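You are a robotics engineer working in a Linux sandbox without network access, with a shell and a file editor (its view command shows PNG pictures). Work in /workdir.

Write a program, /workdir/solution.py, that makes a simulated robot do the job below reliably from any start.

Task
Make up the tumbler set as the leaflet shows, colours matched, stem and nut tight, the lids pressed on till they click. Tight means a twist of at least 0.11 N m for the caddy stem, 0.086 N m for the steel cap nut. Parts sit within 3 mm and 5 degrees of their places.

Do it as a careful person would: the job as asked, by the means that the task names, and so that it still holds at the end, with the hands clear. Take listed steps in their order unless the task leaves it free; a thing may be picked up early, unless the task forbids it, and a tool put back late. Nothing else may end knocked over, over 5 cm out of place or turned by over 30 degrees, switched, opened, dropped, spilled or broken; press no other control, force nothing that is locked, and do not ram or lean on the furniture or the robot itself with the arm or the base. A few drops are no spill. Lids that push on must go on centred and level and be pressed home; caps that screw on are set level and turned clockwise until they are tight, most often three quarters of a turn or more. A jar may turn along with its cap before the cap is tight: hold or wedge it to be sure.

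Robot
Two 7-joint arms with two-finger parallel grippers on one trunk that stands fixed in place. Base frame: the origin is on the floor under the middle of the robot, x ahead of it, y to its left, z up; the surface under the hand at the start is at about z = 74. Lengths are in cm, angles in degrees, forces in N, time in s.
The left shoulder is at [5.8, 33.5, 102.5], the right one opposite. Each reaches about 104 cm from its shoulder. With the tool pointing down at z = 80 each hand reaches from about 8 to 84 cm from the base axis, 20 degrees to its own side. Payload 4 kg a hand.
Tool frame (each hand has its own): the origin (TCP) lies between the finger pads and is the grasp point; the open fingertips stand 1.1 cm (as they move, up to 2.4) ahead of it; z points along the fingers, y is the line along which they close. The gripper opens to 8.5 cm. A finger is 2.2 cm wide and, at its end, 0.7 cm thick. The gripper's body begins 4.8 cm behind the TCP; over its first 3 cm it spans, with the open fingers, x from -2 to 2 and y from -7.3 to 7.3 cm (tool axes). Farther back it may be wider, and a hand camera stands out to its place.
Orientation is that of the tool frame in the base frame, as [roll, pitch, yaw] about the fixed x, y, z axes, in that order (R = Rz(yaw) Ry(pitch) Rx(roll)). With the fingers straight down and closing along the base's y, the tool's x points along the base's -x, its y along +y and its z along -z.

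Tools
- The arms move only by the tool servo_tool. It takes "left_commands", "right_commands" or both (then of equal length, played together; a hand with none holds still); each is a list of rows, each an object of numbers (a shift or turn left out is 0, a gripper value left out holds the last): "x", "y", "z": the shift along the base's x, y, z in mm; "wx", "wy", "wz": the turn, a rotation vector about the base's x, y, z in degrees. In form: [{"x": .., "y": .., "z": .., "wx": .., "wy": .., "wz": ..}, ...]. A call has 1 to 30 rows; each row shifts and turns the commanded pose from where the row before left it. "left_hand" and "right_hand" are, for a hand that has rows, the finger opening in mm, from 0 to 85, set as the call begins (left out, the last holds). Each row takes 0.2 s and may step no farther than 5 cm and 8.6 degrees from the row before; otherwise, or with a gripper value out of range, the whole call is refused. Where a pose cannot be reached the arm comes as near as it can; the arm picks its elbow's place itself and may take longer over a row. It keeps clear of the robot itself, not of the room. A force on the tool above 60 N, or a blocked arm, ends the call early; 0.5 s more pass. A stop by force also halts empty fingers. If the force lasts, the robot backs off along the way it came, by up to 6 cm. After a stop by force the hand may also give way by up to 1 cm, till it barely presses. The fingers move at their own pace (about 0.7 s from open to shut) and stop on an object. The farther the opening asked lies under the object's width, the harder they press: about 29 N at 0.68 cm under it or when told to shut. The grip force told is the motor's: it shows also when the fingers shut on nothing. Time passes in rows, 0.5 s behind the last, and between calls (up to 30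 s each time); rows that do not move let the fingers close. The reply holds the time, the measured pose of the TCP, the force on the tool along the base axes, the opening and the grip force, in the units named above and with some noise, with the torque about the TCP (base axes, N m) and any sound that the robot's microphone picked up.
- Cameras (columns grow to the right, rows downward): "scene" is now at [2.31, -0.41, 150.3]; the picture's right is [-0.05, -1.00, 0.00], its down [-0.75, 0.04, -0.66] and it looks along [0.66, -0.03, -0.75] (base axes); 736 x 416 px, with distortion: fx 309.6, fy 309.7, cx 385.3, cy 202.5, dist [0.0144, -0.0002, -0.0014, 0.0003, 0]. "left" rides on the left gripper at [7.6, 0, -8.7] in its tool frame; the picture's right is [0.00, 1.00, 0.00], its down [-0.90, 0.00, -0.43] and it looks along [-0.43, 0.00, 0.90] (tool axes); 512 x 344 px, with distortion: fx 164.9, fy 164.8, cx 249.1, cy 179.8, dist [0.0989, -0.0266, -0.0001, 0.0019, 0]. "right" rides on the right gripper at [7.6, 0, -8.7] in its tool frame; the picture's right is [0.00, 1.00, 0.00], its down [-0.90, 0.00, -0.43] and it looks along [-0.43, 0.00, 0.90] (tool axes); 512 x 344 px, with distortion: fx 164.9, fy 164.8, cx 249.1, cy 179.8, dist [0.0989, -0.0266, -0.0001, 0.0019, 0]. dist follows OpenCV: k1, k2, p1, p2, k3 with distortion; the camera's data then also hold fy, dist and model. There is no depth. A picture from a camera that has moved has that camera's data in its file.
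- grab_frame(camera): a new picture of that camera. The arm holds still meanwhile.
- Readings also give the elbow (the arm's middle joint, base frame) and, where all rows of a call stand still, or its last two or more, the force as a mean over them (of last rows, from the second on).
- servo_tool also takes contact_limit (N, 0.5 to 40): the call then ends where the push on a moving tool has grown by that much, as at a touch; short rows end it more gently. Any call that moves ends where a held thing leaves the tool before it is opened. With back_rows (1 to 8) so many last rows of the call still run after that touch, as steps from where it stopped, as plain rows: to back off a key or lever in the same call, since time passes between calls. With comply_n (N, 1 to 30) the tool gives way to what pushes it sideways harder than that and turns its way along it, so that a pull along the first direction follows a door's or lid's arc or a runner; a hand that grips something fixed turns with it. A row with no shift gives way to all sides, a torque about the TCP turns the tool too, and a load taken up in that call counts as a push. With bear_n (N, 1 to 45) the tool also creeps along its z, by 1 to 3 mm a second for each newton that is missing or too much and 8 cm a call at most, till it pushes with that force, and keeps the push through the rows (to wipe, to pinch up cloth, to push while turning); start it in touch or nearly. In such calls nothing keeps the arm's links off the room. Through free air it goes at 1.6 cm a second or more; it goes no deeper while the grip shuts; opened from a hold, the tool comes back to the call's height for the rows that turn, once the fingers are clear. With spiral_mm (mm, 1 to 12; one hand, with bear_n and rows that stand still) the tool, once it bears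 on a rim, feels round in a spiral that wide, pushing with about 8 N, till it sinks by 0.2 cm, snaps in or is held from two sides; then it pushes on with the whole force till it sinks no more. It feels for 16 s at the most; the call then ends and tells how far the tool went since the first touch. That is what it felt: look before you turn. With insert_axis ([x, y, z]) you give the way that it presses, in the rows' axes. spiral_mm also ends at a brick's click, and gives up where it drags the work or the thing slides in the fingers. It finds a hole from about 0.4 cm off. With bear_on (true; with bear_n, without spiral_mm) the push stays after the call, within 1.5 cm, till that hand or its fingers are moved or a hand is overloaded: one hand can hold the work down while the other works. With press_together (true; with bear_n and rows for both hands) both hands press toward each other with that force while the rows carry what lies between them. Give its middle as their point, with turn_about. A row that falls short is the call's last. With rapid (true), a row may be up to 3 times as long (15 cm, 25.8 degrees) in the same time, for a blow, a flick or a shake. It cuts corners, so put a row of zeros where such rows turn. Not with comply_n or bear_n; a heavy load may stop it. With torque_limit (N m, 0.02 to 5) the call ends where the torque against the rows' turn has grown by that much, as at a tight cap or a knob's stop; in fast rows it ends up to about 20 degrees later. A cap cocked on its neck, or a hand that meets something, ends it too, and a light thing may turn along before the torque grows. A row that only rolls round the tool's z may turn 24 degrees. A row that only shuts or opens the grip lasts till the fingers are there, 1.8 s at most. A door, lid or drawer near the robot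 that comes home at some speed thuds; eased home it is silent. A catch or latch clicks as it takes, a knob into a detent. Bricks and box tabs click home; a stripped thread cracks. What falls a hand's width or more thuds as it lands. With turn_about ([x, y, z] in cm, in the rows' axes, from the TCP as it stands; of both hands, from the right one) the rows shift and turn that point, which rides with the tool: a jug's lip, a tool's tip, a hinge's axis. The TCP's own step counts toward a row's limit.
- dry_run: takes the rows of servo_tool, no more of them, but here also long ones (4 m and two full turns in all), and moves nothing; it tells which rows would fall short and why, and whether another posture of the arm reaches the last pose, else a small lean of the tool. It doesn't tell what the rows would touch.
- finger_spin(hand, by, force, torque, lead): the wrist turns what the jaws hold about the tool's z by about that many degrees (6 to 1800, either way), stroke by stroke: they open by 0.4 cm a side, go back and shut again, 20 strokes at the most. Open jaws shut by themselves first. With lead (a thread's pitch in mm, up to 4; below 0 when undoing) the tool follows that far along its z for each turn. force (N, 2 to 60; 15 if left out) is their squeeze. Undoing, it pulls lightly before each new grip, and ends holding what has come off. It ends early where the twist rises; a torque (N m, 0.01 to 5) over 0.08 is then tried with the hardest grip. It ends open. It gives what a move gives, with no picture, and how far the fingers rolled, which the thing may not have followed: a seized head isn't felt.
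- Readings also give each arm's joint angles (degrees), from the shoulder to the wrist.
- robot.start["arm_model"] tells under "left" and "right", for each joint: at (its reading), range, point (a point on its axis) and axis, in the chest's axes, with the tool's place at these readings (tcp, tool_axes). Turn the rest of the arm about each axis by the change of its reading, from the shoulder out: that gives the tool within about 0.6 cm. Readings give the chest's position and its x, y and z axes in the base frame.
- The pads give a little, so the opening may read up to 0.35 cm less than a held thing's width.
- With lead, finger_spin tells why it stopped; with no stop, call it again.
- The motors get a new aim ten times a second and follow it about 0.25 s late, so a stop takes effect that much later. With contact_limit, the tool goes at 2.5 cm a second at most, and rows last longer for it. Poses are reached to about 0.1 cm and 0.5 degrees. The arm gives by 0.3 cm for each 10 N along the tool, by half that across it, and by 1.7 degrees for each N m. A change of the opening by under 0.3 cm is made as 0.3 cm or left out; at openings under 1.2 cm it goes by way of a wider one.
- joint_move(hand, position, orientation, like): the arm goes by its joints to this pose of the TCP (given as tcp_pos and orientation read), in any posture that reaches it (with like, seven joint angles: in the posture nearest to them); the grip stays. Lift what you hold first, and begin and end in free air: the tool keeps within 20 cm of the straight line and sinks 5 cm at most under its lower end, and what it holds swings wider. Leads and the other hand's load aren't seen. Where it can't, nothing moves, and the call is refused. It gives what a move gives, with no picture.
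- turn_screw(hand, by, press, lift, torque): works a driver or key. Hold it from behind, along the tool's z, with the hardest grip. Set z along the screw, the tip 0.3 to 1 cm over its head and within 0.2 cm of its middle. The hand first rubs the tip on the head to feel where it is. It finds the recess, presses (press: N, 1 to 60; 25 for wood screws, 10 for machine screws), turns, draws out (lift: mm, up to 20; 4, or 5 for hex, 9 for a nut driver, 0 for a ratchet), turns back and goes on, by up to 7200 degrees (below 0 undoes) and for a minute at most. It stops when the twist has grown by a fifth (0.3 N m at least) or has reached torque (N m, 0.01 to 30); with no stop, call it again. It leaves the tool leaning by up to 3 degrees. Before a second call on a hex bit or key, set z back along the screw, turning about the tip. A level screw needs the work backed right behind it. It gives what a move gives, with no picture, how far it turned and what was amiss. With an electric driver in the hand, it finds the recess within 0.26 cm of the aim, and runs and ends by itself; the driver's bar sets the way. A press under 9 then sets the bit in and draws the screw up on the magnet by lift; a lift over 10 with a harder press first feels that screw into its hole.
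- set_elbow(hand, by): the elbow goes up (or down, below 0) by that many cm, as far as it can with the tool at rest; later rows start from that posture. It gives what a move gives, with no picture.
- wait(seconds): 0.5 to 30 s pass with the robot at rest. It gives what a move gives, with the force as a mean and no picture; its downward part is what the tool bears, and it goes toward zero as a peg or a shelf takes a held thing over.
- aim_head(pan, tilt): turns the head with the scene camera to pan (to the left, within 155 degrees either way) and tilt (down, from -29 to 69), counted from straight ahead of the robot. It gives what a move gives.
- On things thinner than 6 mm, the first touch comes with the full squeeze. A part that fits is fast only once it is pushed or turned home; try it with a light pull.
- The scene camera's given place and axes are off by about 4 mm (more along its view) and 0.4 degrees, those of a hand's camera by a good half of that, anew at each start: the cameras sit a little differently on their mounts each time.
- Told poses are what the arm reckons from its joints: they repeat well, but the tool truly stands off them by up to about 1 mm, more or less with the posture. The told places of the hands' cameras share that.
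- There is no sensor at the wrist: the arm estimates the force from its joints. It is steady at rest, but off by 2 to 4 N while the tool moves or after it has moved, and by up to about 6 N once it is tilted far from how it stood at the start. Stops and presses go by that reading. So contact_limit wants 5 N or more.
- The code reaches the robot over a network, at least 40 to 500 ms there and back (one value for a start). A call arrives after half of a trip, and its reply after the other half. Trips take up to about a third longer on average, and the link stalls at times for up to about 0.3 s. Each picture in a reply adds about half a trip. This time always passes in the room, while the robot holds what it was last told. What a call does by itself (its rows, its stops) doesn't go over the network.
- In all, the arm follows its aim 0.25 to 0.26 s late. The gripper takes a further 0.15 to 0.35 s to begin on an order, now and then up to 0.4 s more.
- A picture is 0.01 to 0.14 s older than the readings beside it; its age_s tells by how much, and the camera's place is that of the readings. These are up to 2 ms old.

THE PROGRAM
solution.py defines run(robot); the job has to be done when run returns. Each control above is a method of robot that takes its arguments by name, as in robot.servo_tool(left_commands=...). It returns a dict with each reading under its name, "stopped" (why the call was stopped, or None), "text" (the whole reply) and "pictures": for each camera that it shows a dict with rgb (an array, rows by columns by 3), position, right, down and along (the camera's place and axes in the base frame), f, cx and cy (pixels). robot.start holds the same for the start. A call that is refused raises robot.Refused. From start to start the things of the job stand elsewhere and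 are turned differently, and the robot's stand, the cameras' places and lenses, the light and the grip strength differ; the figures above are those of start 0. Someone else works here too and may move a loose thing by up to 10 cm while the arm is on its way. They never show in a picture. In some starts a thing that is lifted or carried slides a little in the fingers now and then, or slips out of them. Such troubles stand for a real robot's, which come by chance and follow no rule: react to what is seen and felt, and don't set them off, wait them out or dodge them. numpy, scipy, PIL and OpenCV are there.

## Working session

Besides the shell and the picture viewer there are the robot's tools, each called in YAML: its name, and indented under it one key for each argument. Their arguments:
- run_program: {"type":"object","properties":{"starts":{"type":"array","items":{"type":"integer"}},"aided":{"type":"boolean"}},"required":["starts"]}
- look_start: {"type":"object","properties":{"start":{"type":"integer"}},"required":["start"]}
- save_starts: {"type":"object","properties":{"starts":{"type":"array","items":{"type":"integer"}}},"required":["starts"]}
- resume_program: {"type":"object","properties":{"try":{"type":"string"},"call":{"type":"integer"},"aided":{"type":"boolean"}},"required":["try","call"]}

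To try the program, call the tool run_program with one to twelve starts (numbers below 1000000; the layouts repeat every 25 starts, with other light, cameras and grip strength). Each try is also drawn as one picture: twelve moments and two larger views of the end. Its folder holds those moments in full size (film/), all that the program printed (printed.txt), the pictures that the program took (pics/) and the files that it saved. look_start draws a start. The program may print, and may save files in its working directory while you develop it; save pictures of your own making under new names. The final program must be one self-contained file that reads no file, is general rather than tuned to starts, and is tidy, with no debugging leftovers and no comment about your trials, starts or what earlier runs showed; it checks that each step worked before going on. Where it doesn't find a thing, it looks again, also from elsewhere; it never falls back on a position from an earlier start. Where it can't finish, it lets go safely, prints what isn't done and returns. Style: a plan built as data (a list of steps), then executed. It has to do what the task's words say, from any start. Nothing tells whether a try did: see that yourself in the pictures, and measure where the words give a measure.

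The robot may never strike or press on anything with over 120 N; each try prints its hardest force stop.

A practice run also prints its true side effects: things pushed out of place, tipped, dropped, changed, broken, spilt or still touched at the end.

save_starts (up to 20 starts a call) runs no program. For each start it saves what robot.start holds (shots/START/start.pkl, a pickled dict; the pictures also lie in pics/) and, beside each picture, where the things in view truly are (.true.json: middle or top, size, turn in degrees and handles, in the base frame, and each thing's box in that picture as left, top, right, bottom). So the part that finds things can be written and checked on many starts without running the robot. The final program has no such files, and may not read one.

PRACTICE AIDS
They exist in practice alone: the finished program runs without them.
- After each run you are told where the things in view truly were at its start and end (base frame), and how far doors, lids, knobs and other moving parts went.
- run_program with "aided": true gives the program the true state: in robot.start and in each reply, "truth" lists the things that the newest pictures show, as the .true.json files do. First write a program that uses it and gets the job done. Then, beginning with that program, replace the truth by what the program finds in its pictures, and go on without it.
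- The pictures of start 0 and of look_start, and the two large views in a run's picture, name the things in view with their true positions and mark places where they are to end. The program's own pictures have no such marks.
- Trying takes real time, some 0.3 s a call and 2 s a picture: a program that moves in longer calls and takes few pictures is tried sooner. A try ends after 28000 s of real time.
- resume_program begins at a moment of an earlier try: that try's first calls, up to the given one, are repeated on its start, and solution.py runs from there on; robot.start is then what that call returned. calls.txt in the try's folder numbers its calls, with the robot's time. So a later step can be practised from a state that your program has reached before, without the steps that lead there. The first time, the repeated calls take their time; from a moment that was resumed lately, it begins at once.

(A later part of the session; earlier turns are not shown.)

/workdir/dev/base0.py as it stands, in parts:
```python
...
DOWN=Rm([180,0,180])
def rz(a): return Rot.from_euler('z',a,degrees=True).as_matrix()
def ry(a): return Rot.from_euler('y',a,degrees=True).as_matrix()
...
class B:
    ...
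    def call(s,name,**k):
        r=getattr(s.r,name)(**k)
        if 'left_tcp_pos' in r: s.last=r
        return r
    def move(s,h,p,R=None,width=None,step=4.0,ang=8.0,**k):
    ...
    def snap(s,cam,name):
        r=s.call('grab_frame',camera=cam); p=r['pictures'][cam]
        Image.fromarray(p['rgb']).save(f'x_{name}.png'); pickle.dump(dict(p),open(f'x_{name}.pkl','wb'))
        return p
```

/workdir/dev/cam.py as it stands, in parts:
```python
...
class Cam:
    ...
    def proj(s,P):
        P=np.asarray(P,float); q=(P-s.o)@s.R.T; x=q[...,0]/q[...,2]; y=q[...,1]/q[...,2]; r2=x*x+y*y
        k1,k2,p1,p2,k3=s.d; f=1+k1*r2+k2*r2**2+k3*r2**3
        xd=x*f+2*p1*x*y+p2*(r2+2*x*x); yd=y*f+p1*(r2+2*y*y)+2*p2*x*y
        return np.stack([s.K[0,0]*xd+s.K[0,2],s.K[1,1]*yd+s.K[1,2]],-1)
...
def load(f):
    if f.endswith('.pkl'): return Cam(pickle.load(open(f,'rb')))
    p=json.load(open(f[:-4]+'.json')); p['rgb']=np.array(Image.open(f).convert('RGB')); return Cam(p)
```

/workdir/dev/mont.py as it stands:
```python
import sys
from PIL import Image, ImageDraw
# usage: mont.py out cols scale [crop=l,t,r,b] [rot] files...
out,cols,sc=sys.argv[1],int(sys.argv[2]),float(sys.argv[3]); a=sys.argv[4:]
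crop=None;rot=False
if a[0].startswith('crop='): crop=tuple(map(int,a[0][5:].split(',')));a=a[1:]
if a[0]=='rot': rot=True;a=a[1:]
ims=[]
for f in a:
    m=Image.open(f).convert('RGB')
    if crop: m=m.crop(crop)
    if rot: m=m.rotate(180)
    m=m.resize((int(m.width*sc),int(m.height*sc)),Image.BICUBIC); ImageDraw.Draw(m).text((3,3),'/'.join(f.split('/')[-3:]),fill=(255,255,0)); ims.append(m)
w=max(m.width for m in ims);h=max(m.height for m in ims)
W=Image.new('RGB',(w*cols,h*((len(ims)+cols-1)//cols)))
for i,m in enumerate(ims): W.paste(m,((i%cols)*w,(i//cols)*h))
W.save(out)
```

View /workdir/dev/m.png

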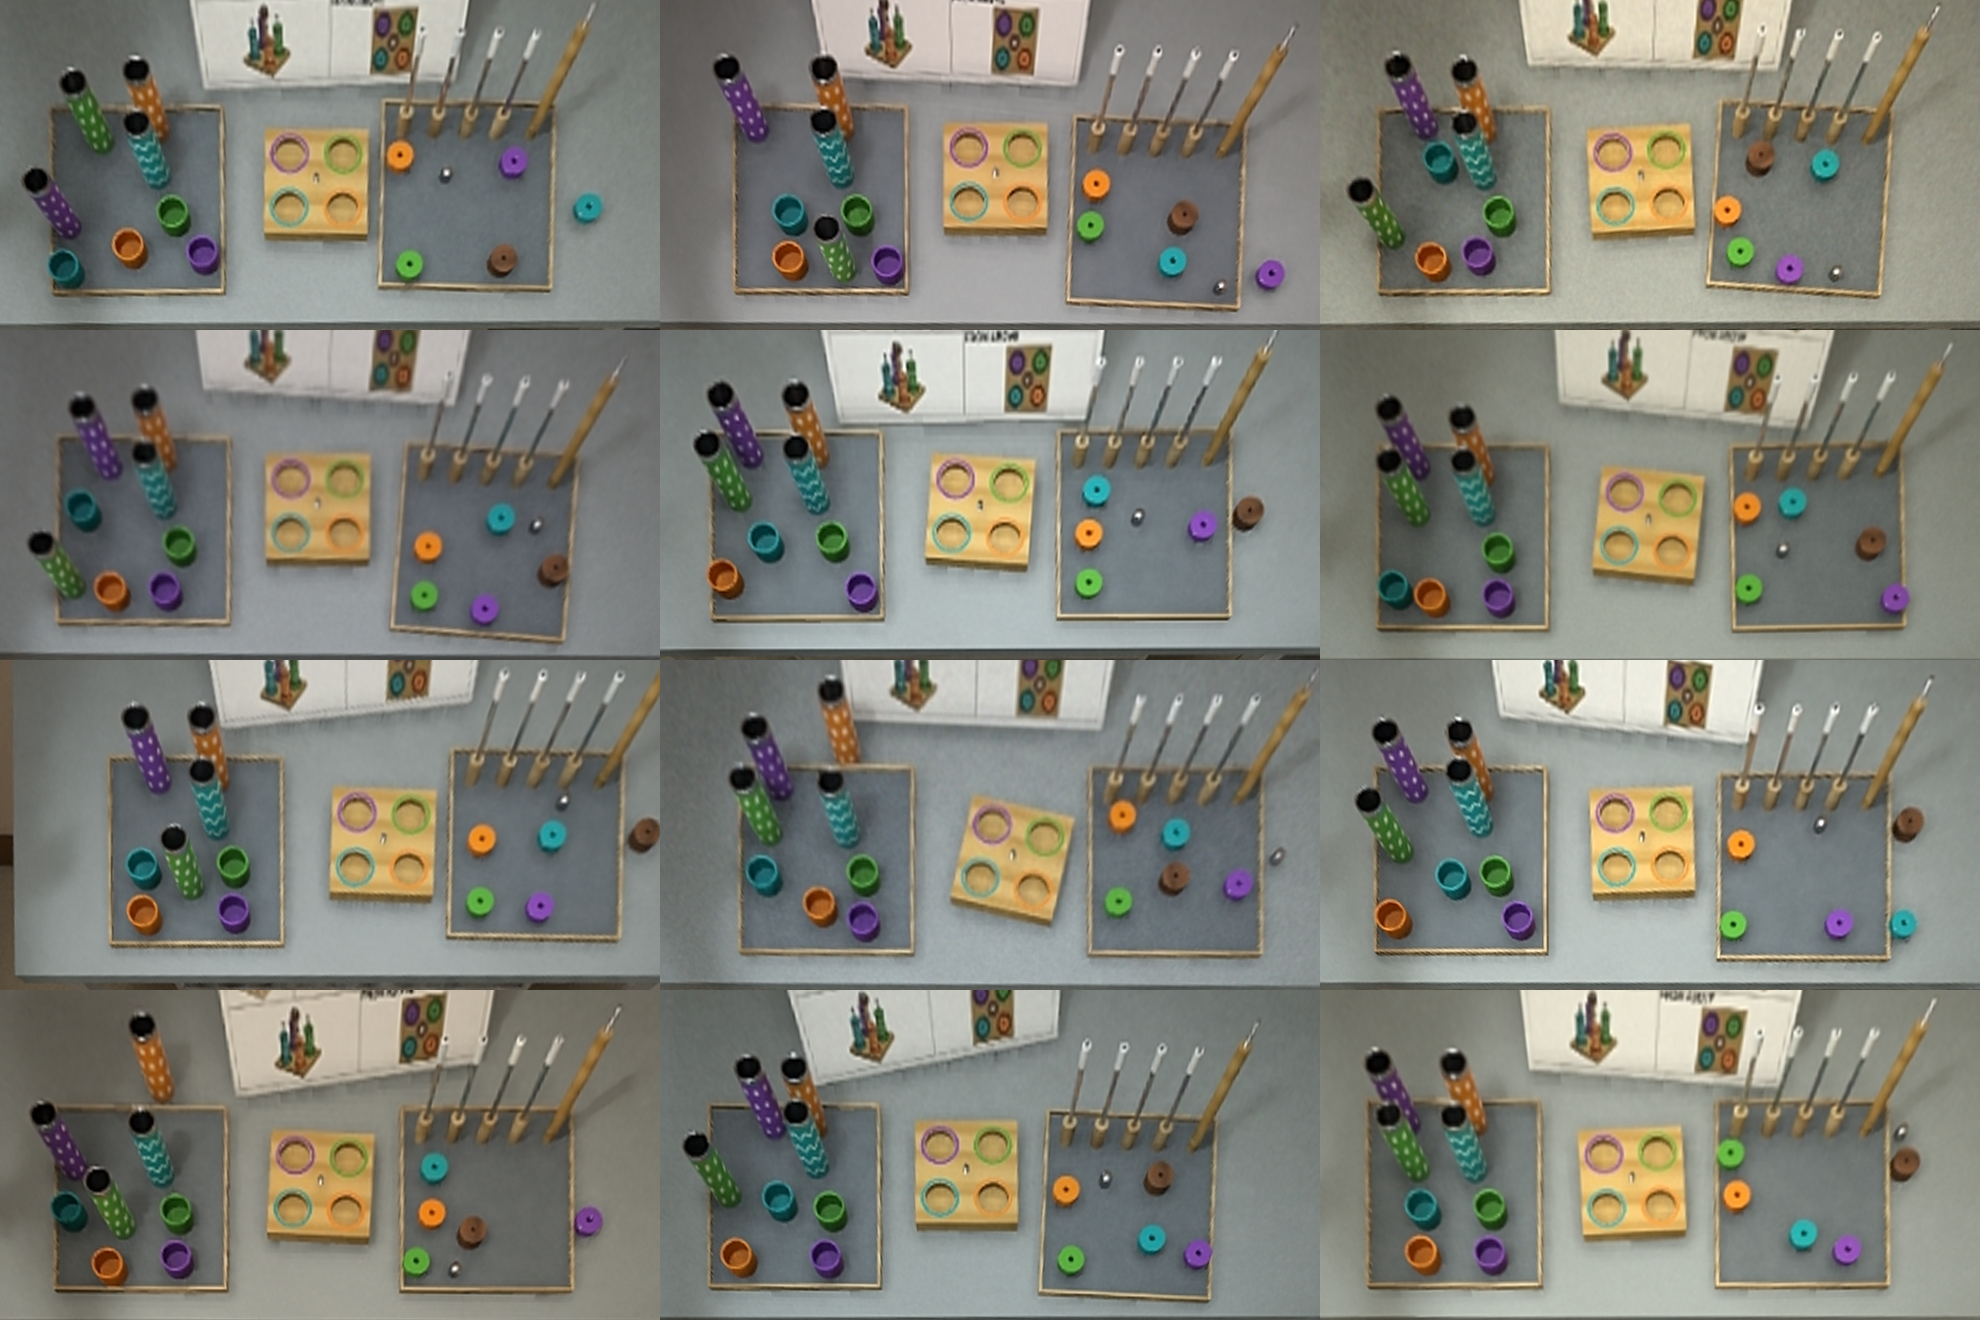

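```bash
cd /workdir; python3 - <<'E'
import json
for s in range(25):
    th={}
    for c in ['scene','left','right']:
        for t in json.load(open(f'shots/{s}/pics/000_{c}.true.json'))['things']: th[(t['name'],tuple(t['centre']))]=t
    for k,t in th.items():
        if t['tilt']!=0 or t['foot_top_z'][0] not in (74.0,74.6): print(s,t['name'],t['centre'],t['size'],t['tilt'],t['foot_top_z'])
    st=sorted([t['centre'][:2] for t in th.values() if 'straw' in t['name']],key=lambda c:c[1])
    if s>12: print('   ',s,'straws',st[0],st[-1])
E
cat > dev/kin.py <<'E'
import numpy as np, pickle
from scipy.spatial.transform import Rotation as Rot
def axrot(a,t):
    K=np.array([[0,-a[2],a[1]],[a[2],0,-a[0]],[-a[1],a[0],0]]); return np.eye(3)+np.sin(t)*K+(1-np.cos(t))*K@K
class Kin:
    def __init__(s,start,h):
        m=start['arm_model'][h]; c=np.array(start['chest position'])
        s.q0=np.array(m['at']); s.P=np.array(m['point'])+c; s.A=np.array(m['axis']); s.A/=np.linalg.norm(s.A,axis=1)[:,None]
        s.t=np.array(m['tcp'])+c; s.R0=np.array(m['tool_axes']).T; s.rng=np.array(m['range'])
    def fk(s,q):
        R=np.eye(3); t=np.zeros(3); P=[];A=[]
        for i in range(7):
            P.append(R@s.P[i]+t); A.append(R@s.A[i])
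            Ri=axrot(s.A[i],np.radians(q[i]-s.q0[i])); t=t+R@(s.P[i]-Ri@s.P[i]); R=R@Ri
        return R@s.t+t,R@s.R0,np.array(P),np.array(A)
E
python3 - <<'E'
import sys; sys.path.insert(0,'/workdir/dev')
from kin import *
d=pickle.load(open('/workdir/shots/0/start.pkl','rb'))
np.set_printoptions(precision=2,suppress=True)
for h in ['left','right']:
    k=Kin(d,h); p,R,P,A=k.fk(np.zeros(7)); print(h,p,'\n',R,'\n',np.c_[P,A])
k=Kin(d,'right'); print(k.fk([44.2, 71.9, -42.7, 1.1, 73.6, 74.1, 135.3])[0], k.fk([-65.2, 31.8, -76.7, 73.2, 31.1, 97.6, 175.3])[0])
E
```

```text
9 teal tumbler lid [53.5, -44.9, 75.0] [4.4, 4.4, 1.7] 7 [73.8, 76.2]
    13 straws [74.7, -32.3] [76.2, -16.8]
    14 straws [73.9, -44.1] [74.9, -28.6]
15 teal tumbler lid [51.8, -40.3, 75.0] [4.4, 4.4, 1.7] 7 [73.8, 76.2]
    15 straws [75.1, -28.6] [75.1, -13.0]
    16 straws [75.6, -38.0] [76.5, -22.4]
    17 straws [75.1, -38.6] [75.1, -23.0]
    18 straws [75.1, -33.6] [75.1, -18.0]
    19 straws [75.1, -33.6] [75.1, -18.0]
    20 straws [72.9, -37.5] [73.9, -21.9]
    21 straws [74.6, -27.5] [76.0, -11.9]
    22 straws [75.0, -40.7] [74.3, -25.1]
    23 straws [74.3, -32.9] [73.5, -17.3]
    24 straws [75.9, -32.2] [76.0, -16.6]
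left [  5.96  32.87 206.93] 
 [[-1. -0. -0.]
 [ 0. -1.  0.]
 [-0.  0.  1.]] 
 [[  5.99  33.    89.63   0.     0.    -1.  ]
 [  5.99  33.53 102.47   0.     1.     0.  ]
 [  5.98  34.17 123.51  -0.    -0.     1.  ]
 [  5.98  33.54 144.54  -0.     1.    -0.  ]
 [  5.98  32.9  165.39  -0.     0.     1.  ]
 [  5.97  32.89 175.98   0.     1.    -0.  ]
 [  5.97  32.87 192.73  -0.     0.     1.  ]]
right [  6.   -32.88 206.93] 
 [[-1. -0. -0.]
 [ 0. -1. -0.]
 [-0. -0.  1.]] 
 [[  5.99 -33.    89.63   0.     0.     1.  ]
 [  5.99 -33.54 102.47  -0.     1.     0.  ]
 [  5.99 -34.18 123.51  -0.    -0.    -1.  ]
 [  5.99 -33.54 144.55  -0.     1.     0.  ]
 [  5.99 -32.9  165.39  -0.     0.    -1.  ]
 [  5.99 -32.89 175.98  -0.     1.     0.  ]
 [  6.   -32.87 192.72   0.     0.    -1.  ]]
[ 77.81  15.96 103.88] [ 45.02 -49.88 112.01]
```

```bash
cd /workdir; cat dev/base0.py > solution.py; cat >> solution.py <<'E'
def run(robot):
    b=B(robot)
    def P(h,tag=''): print(tag,b.last['clock'],b.last[h+'_tcp_pos'],b.last[h+'_orientation'],b.last[h+'_joint angles'],b.last[h+'_force'])
    b.move('left',[45,35,105],DOWN)
    b.move('right',[60,-10,95],DOWN); P('right','arrive')
    for i in range(3): b.call('servo_tool',right_commands=[dict(x=0)]); P('right','zero')
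    for i in range(3): b.call('servo_tool',right_commands=[dict(x=0.5)]); P('right','+.05x')
    for i in range(3): b.call('servo_tool',right_commands=[dict(y=-0.3)]); P('right','-.03y')
    b.call('wait',seconds=1); P('right','wait')
    for i in range(3): b.move('right',[60,-10,95],DOWN); P('right','again')
    # caddy views
    for i,(p,yaw,lean) in enumerate([([67,-5,86],0,0),([67,-5,81],0,0),([66,-5,86],45,0),([66,-5,86],90,0),([66,-5,86],-45,10),([66,-5,86],0,30),([68,-5,81],0,45)]):
        b.move('right',p,rz(yaw)@ry(-lean)@DOWN); b.call('wait',seconds=.5); P('right'); b.snap('right',f'cad{i}')
    b.move('right',[62,-10,92],DOWN)
    # lids, grip, nut
    for i,(p,yaw,lean) in enumerate([([62,-36,81],0,0),([63,-36,80],0,50),([55,-34,80],0,50),([52,-42,80],0,0),([51,-42,80],0,50)]):
        b.move('right',p,rz(yaw)@ry(-lean)@DOWN); b.call('wait',seconds=.5); P('right'); b.snap('right',f'rt{i}')
    b.move('right',[55,-42,92],ry(-50)@DOWN)
    for i,(p,yaw,lean) in enumerate([([70,-42,92],0,60),([70,-42,82],0,50),([70,-32,90],0,60),([70,-32,82],0,50),([70,-32,99],0,20),([73,-42,99],0,10),([73,-32,96],0,10)]):
        b.move('right',p,rz(yaw)@ry(-lean)@DOWN); b.call('wait',seconds=.5); P('right'); b.snap('right',f'st{i}')
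    # gripper shape
    b.move('right',[55,-12,100],DOWN)
    b.move('left',[52,16,112],rz(-90)@ry(-60)@DOWN); P('left')
    for i,(yaw,w) in enumerate([(0,85),(0,45),(90,85),(90,45),(90,0)]):
        b.move('right',[52,-4,102],rz(yaw)@DOWN,width=w); b.call('wait',seconds=1); P('right'); b.snap('left',f'grip{i}'); b.snap('right',f'self{i}')
        pickle.dump({k:v for k,v in b.last.items() if k!='pictures'},open(f'g{i}.pkl','wb'))
    b.move('right',[50,-30,105],DOWN,width=85)
    b.move('left',[55,25,100],DOWN)
    for i,(p,yaw,lean) in enumerate([([56,28.5,90],0,0),([76,34.6,90],0,10),([70,20.5,90],0,0),([54,30,88],0,45)]):
        b.move('left',p,rz(yaw)@ry(-lean)@DOWN); b.call('wait',seconds=.5); P('left'); b.snap('left',f'lt{i}')
E
```

```text
(no output)
```

run_program:
  starts: [2]

```text
start 2: the program ran to its end; ended at 149 s after 110 calls; force stops 0; side effects: none; picture: runs/006_start2/film.png
truly, at the start (base frame, cm): tumbler caddy middle [67.6, -5.0, 75.6], turned -90.0 degrees; teal silicone boot middle [60.9, 28.5, 75.9], turned -90.0 degrees; teal tumbler middle [68.4, 20.5, 79.3], turned -90.0 degrees; steel straw middle [73.5, -21.4, 81.7], turned -92.0 degrees; orange silicone boot middle [53.4, 28.5, 75.9], turned -90.0 degrees; orange tumbler middle [76.1, 20.5, 79.3], turned -90.0 degrees; steel straw middle [73.3, -26.6, 81.7], turned -92.0 degrees; green silicone boot middle [60.9, 17.5, 75.9], turned -90.0 degrees; green tumbler middle [52.8, 20.1, 79.3], turned 9.0 degrees; steel straw middle [73.1, -31.7, 81.7], turned -92.0 degrees; purple silicone boot middle [52.8, 12.6, 75.9], turned 91.0 degrees; purple tumbler middle [76.0, 34.6, 79.3], turned -159.0 degrees; steel straw middle [72.9, -36.9, 81.7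], turned -92.0 degrees; round caddy grip middle [61.1, -36.0, 75.5], turned -128.0 degrees; teal tumbler lid middle [53.6, -34.1, 75.4], turned -13.0 degrees; orange tumbler lid middle [66.2, -21.6, 75.4], turned -107.0 degrees
truly, at the end (base frame, cm): tumbler caddy middle [67.6, -5.0, 75.6], turned -90.0 degrees; teal silicone boot middle [60.9, 28.5, 75.9], turned -90.0 degrees; teal tumbler middle [68.4, 20.5, 79.3], turned -90.0 degrees; steel straw middle [73.5, -21.4, 81.7], turned -92.0 degrees; orange silicone boot middle [53.4, 28.5, 75.9], turned -90.0 degrees; orange tumbler middle [76.1, 20.5, 79.3], turned -90.0 degrees; steel straw middle [73.3, -26.6, 81.7], turned -92.0 degrees; green silicone boot middle [60.9, 17.5, 75.9], turned -90.0 degrees; green tumbler middle [52.8, 20.1, 79.3], turned 9.0 degrees; steel straw middle [73.1, -31.7, 81.7], turned -92.0 degrees; purple silicone boot middle [52.8, 12.6, 75.9], turned 91.0 degrees; purple tumbler middle [76.0, 34.6, 79.3], turned -159.0 degrees; steel straw middle [72.9, -36.9, 81.7], turned -92.0 degrees; round caddy grip middle [61.1, -36.0, 75.5], turned -128.0 degrees; teal tumbler lid middle [53.6, -34.1, 75.4], turned -13.0 degrees; orange tumbler lid middle [66.2, -21.6, 75.4], turned -107.0 degrees
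, -35.91, 81.07] [179.9, 0.1, -179.7] [-35.0, 79.7, -89.2, 78.3, 79.8, 91.2, 136.9] [-0.1, 0.1, -0.6]
 56.8 [62.98, -36.06, 79.92] [179.7, 49.8, 179.9] [-50.8, 87.5, -79.0, 126.4, 145.4, 72.4, 91.1] [1.4, 2.6, 1.9]
 60.1 [55.07, -34.03, 80.09] [179.7, 50.2, 179.4] [-48.3, 89.0, -77.9, 141.4, 149.0, 87.7, 80.9] [1.4, 2.1, 0.1]
 64.2 [51.97, -41.99, 79.97] [-179.9, 0.3, -180.0] [-50.5, 71.9, -81.7, 99.5, 73.4, 79.2, 133.9] [0.7, 1.3, 0.4]
 68.6 [51.09, -42.03, 79.96] [-179.9, 49.7, -179.6] [-69.2, 99.2, -86.4, 145.0, 146.3, 82.6, 103.8] [0.9, 3.2, 2.1]
 73.7 [69.97, -41.96, 91.95] [179.8, 60.2, 179.7] [-57.2, 90.1, -97.6, 117.3, 140.7, 68.5, 111.8] [0.1, 3.6, 0.9]
 77.1 [70.02, -42.03, 82.0] [179.8, 50.1, 179.7] [-55.3, 94.6, -91.1, 111.9, 137.9, 66.9, 114.9] [0.4, 3.3, 1.5]
 81.3 [69.95, -32.08, 89.94] [-180.0, 59.8, -180.0] [-42.9, 91.2, -95.0, 119.5, 146.9, 81.0, 101.1] [1.1, 2.8, 1.3]
 85.0 [70.01, -31.9, 82.09] [179.9, 50.1, 179.9] [-41.5, 94.6, -91.2, 113.8, 141.9, 78.4, 103.9] [0.7, 3.4, -0.1]
 89.6 [70.04, -32.07, 98.93] [179.9, 20.1, -179.8] [-29.3, 72.5, -108.0, 72.1, 92.6, 97.7, 136.1] [0.4, 0.7, -0.2]
 92.8 [73.01, -41.96, 98.96] [-179.6, 10.1, -179.9] [-26.6, 71.7, -105.4, 44.6, 91.5, 104.2, 160.4] [0.4, 0.9, -0.2]
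 96.8 [73.01, -32.01, 96.13] [179.8, 9.7, 180.0] [-20.0, 73.6, -103.5, 50.1, 90.7, 102.4, 148.6] [0.9, -1.0, -1.1]
 104.2 [50.85, 18.77, 110.94] [-169.5, 51.9, 111.2] [-18.0, 95.3, -169.7, 94.0, 82.6, 117.4, 175.2] [-1.9, 1.6, -1.6]
 107.6 [52.08, -3.97, 101.92] [-179.9, 0.1, 179.9] [2.7, 57.0, -86.8, 63.1, 59.0, 101.9, 111.8] [1.4, -0.8, 0.6]
 112.7 [51.94, -3.95, 102.0] [-179.9, 0.1, 179.9] [2.7, 56.9, -86.9, 63.3, 58.8, 101.9, 111.6] [1.6, -0.2, 0.2]
 118.4 [51.75, -3.89, 101.94] [-179.8, 0.1, -108.8] [5.4, 69.4, -111.3, 64.1, 79.3, 117.3, 175.3] [1.1, -1.2, 0.6]
 122.7 [51.75, -3.89, 101.93] [-179.8, 0.1, -108.8] [5.3, 69.4, -111.3, 64.1, 79.3, 117.3, 175.3] [1.2, -1.3, 0.6]
 127.1 [51.67, -3.92, 101.92] [-179.8, 0.1, -108.3] [5.2, 69.3, -111.3, 64.4, 79.2, 117.3, 175.6] [1.0, -1.0, 0.1]
 136.5 [55.96, 28.45, 89.95] [-179.8, 0.0, 179.9] [-31.9, 67.7, -91.0, 86.3, 67.7, 92.2, 125.0] [0.4, 0.4, 0.5]
 140.4 [75.99, 34.67, 90.03] [179.9, 10.0, 179.9] [-21.3, 73.2, -85.9, 47.2, 79.3, 89.5, 154.0] [0.0, 0.1, -0.9]
 143.7 [70.0, 20.54, 89.98] [179.8, 0.1, 179.9] [-7.7, 72.8, -85.2, 44.7, 74.7, 98.8, 142.6] [0.7, 0.0, -0.6]
 148.1 [54.01, 29.95, 88.01] [-179.9, 45.2, -179.9] [-42.5, 67.7, -87.4, 138.0, 122.6, 79.2, 75.0] [0.8, -1.0, 0.2]
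```

```bash
cd /workdir; d=runs/006_start2; head -24 $d/printed.txt; python3 dev/mont.py dev/m.png 3 1.25 rot $d/x_cad1.png $d/x_cad6.png $d/x_rt1.png $d/x_rt2.png $d/x_rt4.png $d/x_st0.png $d/x_st1.png $d/x_st2.png $d/x_st3.png $d/x_st4.png $d/x_st5.png $d/x_st6.png
```

```text
arrive 4.7 [59.93, -10.13, 95.09] [-180.0, 0.1, 179.9] [1.2, 51.6, -53.6, 61.1, 39.4, 83.8, 133.6] [-1.1, 0.8, 1.0]
zero 6.5 [59.95, -10.0, 94.97] [-180.0, 0.0, 179.9] [1.3, 51.7, -53.5, 61.1, 39.4, 83.7, 133.5] [-1.0, -0.2, 1.0]
zero 7.5 [59.96, -10.01, 94.98] [-180.0, 0.1, 179.9] [1.3, 51.7, -53.5, 61.1, 39.4, 83.7, 133.5] [-1.1, -0.2, 1.0]
zero 8.5 [59.96, -10.01, 94.98] [-180.0, 0.0, 179.9] [1.3, 51.7, -53.5, 61.1, 39.4, 83.7, 133.5] [-1.0, -0.2, 1.2]
+.05x 9.5 [60.0, -10.01, 94.97] [-180.0, 0.0, 179.9] [1.4, 51.8, -53.5, 60.9, 39.5, 83.8, 133.6] [-1.0, -0.2, 0.7]
+.05x 10.5 [60.0, -10.02, 94.98] [-180.0, 0.0, 179.9] [1.4, 51.8, -53.5, 60.9, 39.5, 83.8, 133.6] [-1.1, 0.0, 0.6]
+.05x 11.5 [60.13, -10.0, 94.97] [-180.0, 0.0, 179.9] [1.4, 51.9, -53.4, 60.6, 39.5, 83.9, 133.7] [-1.3, 0.3, 0.7]
-.03y 12.5 [60.13, -10.01, 94.98] [-180.0, 0.0, 179.9] [1.4, 51.9, -53.4, 60.6, 39.5, 83.9, 133.7] [-1.4, 0.1, 0.5]
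-.03y 13.5 [60.13, -10.01, 94.98] [-180.0, 0.0, 179.9] [1.4, 51.9, -53.4, 60.6, 39.5, 83.9, 133.7] [-1.3, 0.2, 0.6]
-.03y 14.5 [60.11, -10.14, 94.98] [-180.0, 0.0, 179.9] [1.3, 51.8, -53.5, 60.8, 39.5, 83.8, 133.8] [-1.0, 0.6, 0.2]
wait 16.3 [60.11, -10.13, 94.98] [-180.0, 0.0, 179.9] [1.3, 51.9, -53.5, 60.7, 39.5, 83.8, 133.8] [-1.2, 0.4, 0.1]
again 17.3 [60.0, -10.01, 94.98] [-180.0, 0.1, 179.9] [1.4, 51.8, -53.5, 60.9, 39.5, 83.8, 133.6] [-0.2, 0.1, -0.4]
again 18.3 [60.01, -10.03, 94.97] [-180.0, 0.0, 179.9] [1.4, 51.8, -53.5, 60.9, 39.5, 83.8, 133.6] [0.1, 0.0, -0.4]
again 19.2 [60.05, -9.91, 95.08] [-180.0, 0.1, -179.6] [1.5, 51.8, -53.5, 60.6, 39.5, 84.0, 134.1] [-0.4, -0.5, -0.3]
 22.2 [66.94, -5.02, 85.96] [180.0, -0.2, 179.9] [11.6, 66.6, -48.2, 41.0, 43.3, 84.4, 138.9] [-0.5, 0.5, -0.7]
 25.3 [66.98, -4.96, 81.0] [-179.9, 0.2, -180.0] [10.7, 69.6, -48.5, 45.0, 45.9, 78.8, 136.6] [0.8, -0.1, 0.6]
 29.6 [66.11, -5.08, 85.98] [-179.9, -0.2, -135.2] [7.2, 73.6, -76.3, 44.0, 69.0, 92.8, 175.2] [-0.6, 0.1, 0.5]
 32.6 [66.03, -5.09, 86.02] [-179.9, -0.2, -133.2] [6.7, 78.2, -90.0, 44.2, 81.8, 98.6, 175.2] [-0.5, 0.5, -0.1]
 37.6 [66.06, -4.95, 86.01] [-180.0, 10.3, 134.9] [8.6, 74.7, -81.3, 50.9, 82.7, 95.4, 76.9] [-0.8, 0.4, -0.1]
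 41.7 [66.02, -4.99, 85.98] [179.9, 29.9, 179.9] [-2.6, 71.9, -81.1, 85.8, 101.2, 79.0, 94.5] [0.5, 1.6, 0.5]
 44.9 [67.94, -5.03, 80.96] [-179.9, 44.9, -179.8] [-1.3, 76.5, -71.3, 96.5, 124.3, 76.7, 75.4] [1.2, 2.6, 1.9]
 51.9 [61.96, -35.91, 81.07] [179.9, 0.1, -179.7] [-35.0, 79.7, -89.2, 78.3, 79.8, 91.2, 136.9] [-0.1, 0.1, -0.6]
 56.8 [62.98, -36.06, 79.92] [179.7, 49.8, 179.9] [-50.8, 87.5, -79.0, 126.4, 145.4, 72.4, 91.1] [1.4, 2.6, 1.9]
 60.1 [55.07, -34.03, 80.09] [179.7, 50.2, 179.4] [-48.3, 89.0, -77.9, 141.4, 149.0, 87.7, 80.9] [1.4, 2.1, 0.1]
```

View /workdir/dev/m.png

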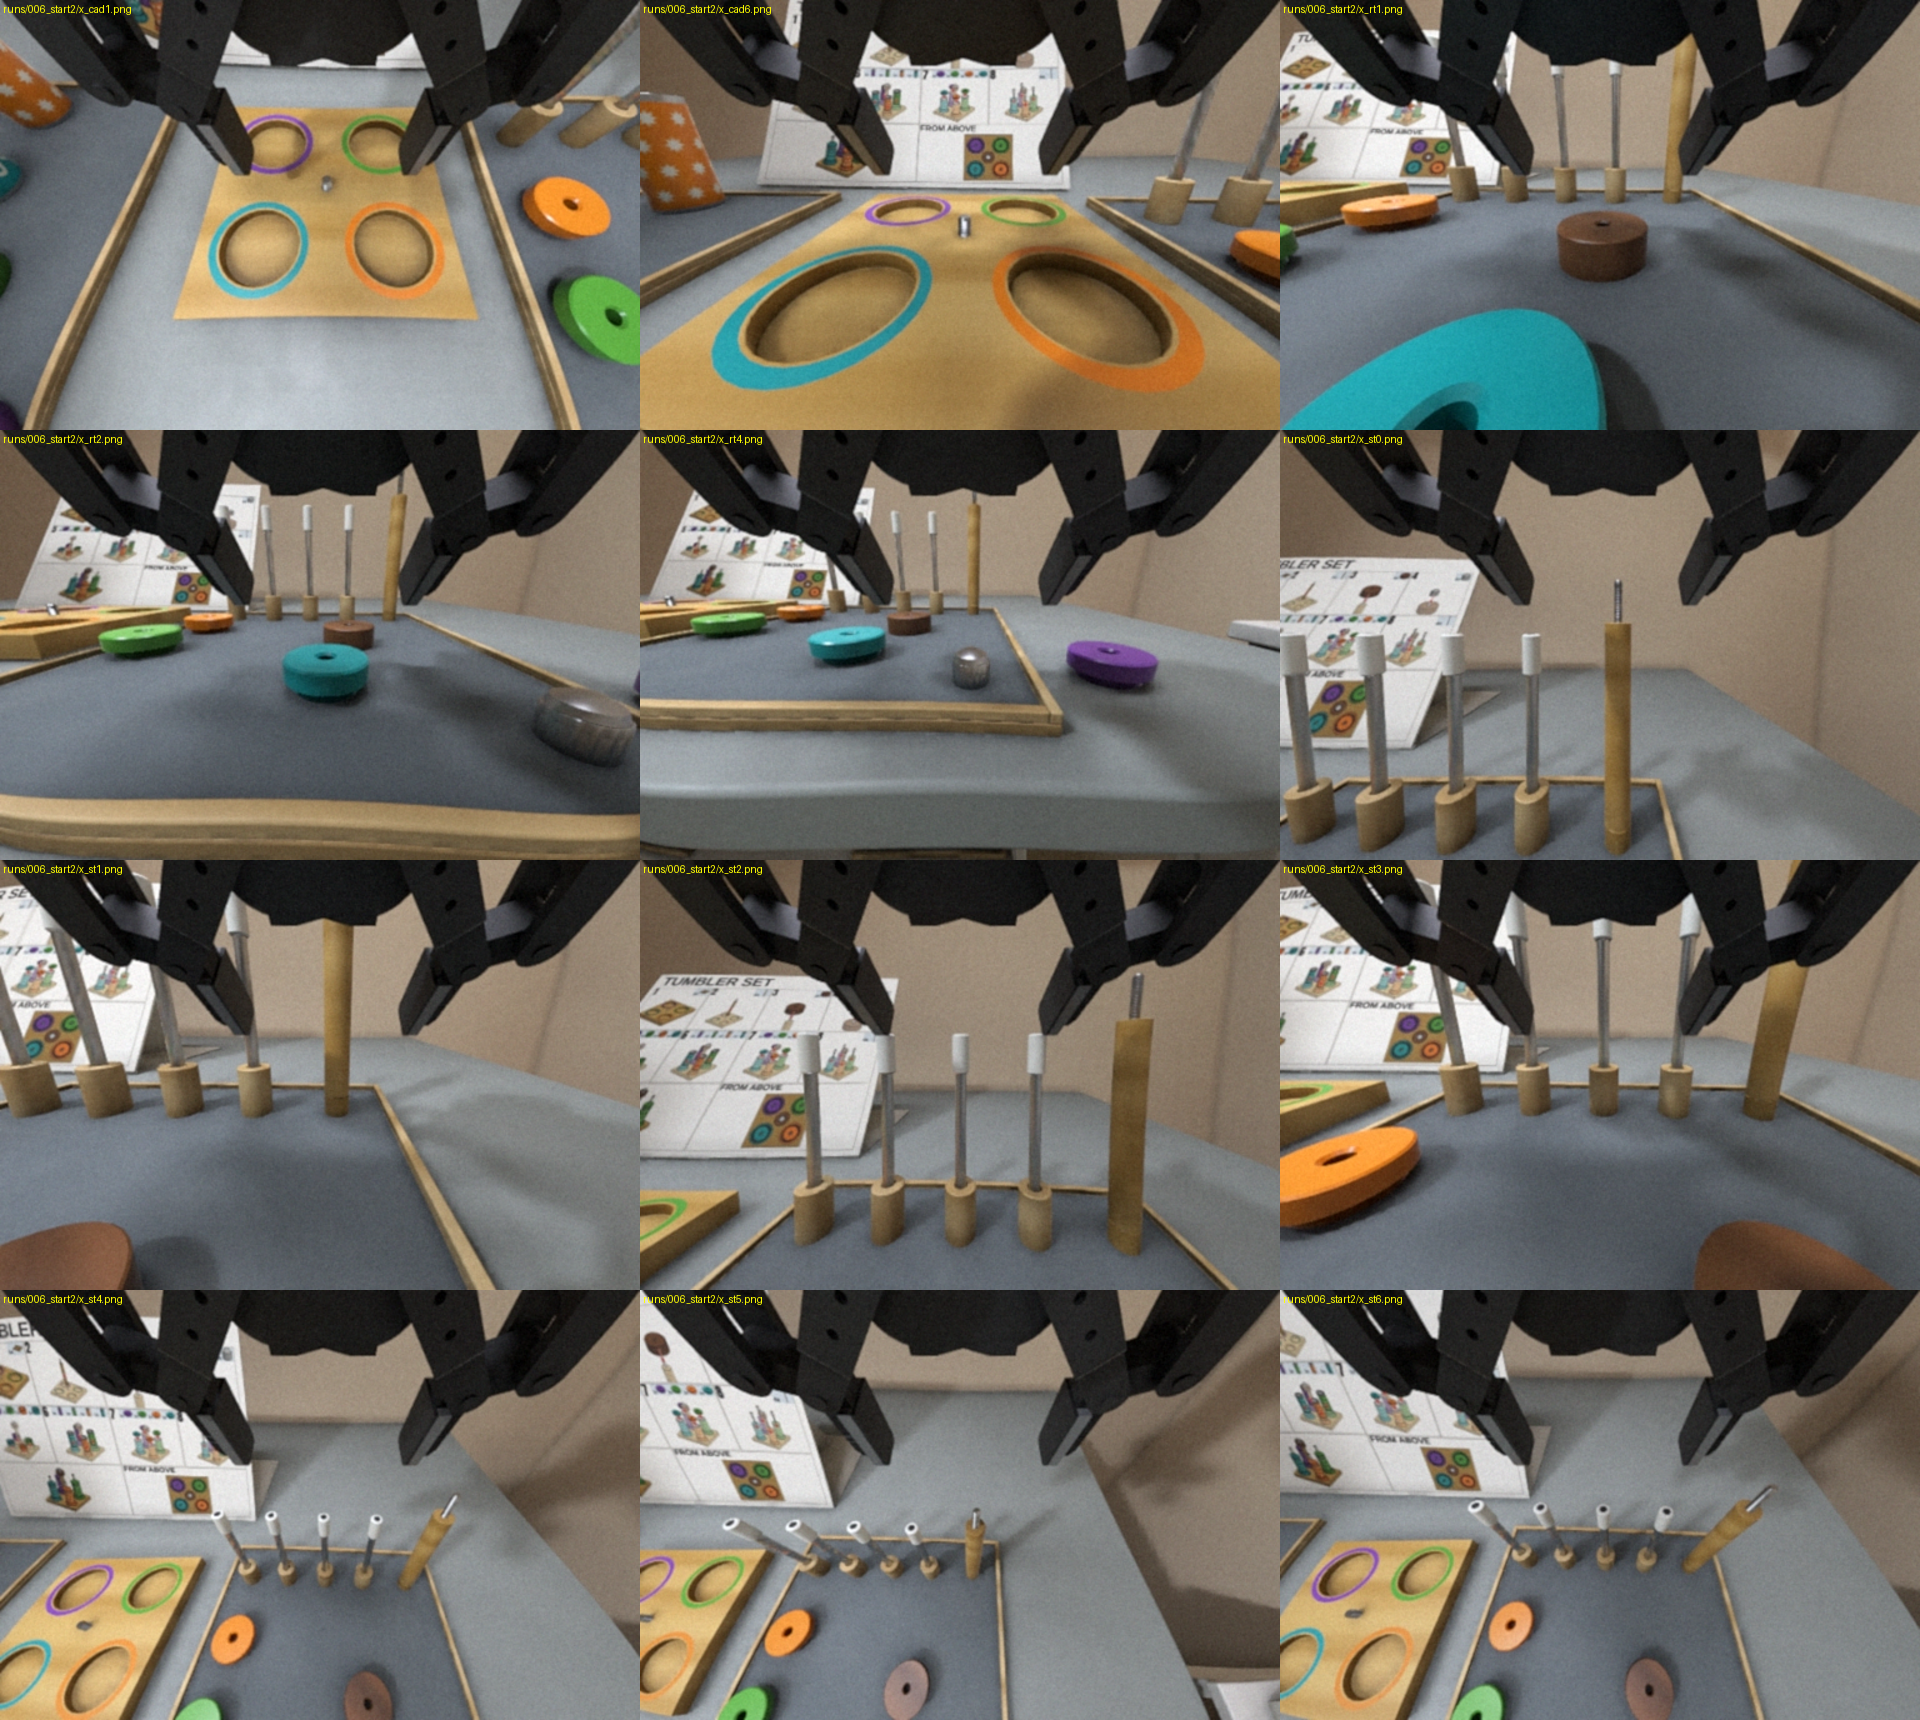

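```bash
cd /workdir; d=runs/006_start2; python3 - <<'E'
import sys; sys.path.insert(0,'dev')
from cam import *
from scipy.spatial.transform import Rotation as Rot
d='runs/006_start2/'
W=Image.new('RGB',(4*480,640))
for j,i in enumerate([0,1,2,3]):
    c=load(d+f'x_grip{i}.pkl'); g=pickle.load(open(d+f'g{i}.pkl','rb'))
    p=np.array(g['right_tcp_pos']); R=Rot.from_euler('xyz',g['right_orientation'],degrees=True).as_matrix()
    print((c.o-p)@R, g['right_width'])
    ax=0 if i<2 else 1
    A,Z=np.meshgrid(np.arange(480)/20-12,np.arange(640)/20-28)
    P=p+A[...,None]*R[:,ax]+Z[...,None]*R[:,2]
    uv=c.proj(P).astype(np.float32); im=cv2.remap(c.rgb,uv[...,0],uv[...,1],cv2.INTER_CUBIC)
    im=(255*(im/255.)**0.6).astype(np.uint8)
    for k in range(0,640,40): im[k,::4]=(255,0,0) if k!=560 else (0,255,0)
    for k in range(0,480,40): im[::4,k]=(255,0,0) if k!=240 else (0,255,0)
    W.paste(Image.fromarray(im),(j*480,0))
W.save('dev/m.png')
E
python3 dev/mont.py dev/m2.png 3 1.25 rot $d/x_grip0.png $d/x_grip2.png $d/x_self1.png $d/x_lt0.png $d/x_lt1.png $d/x_lt3.png
```

```text
[ 3.91480815 34.04848655 -8.45628408] 8.53
[ 3.77489585 34.01887104 -8.37598796] 4.52
[-31.04088244  14.27261189  -8.36570781] 8.53
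[-31.04089989  14.27257698  -8.37570774] 4.52
```

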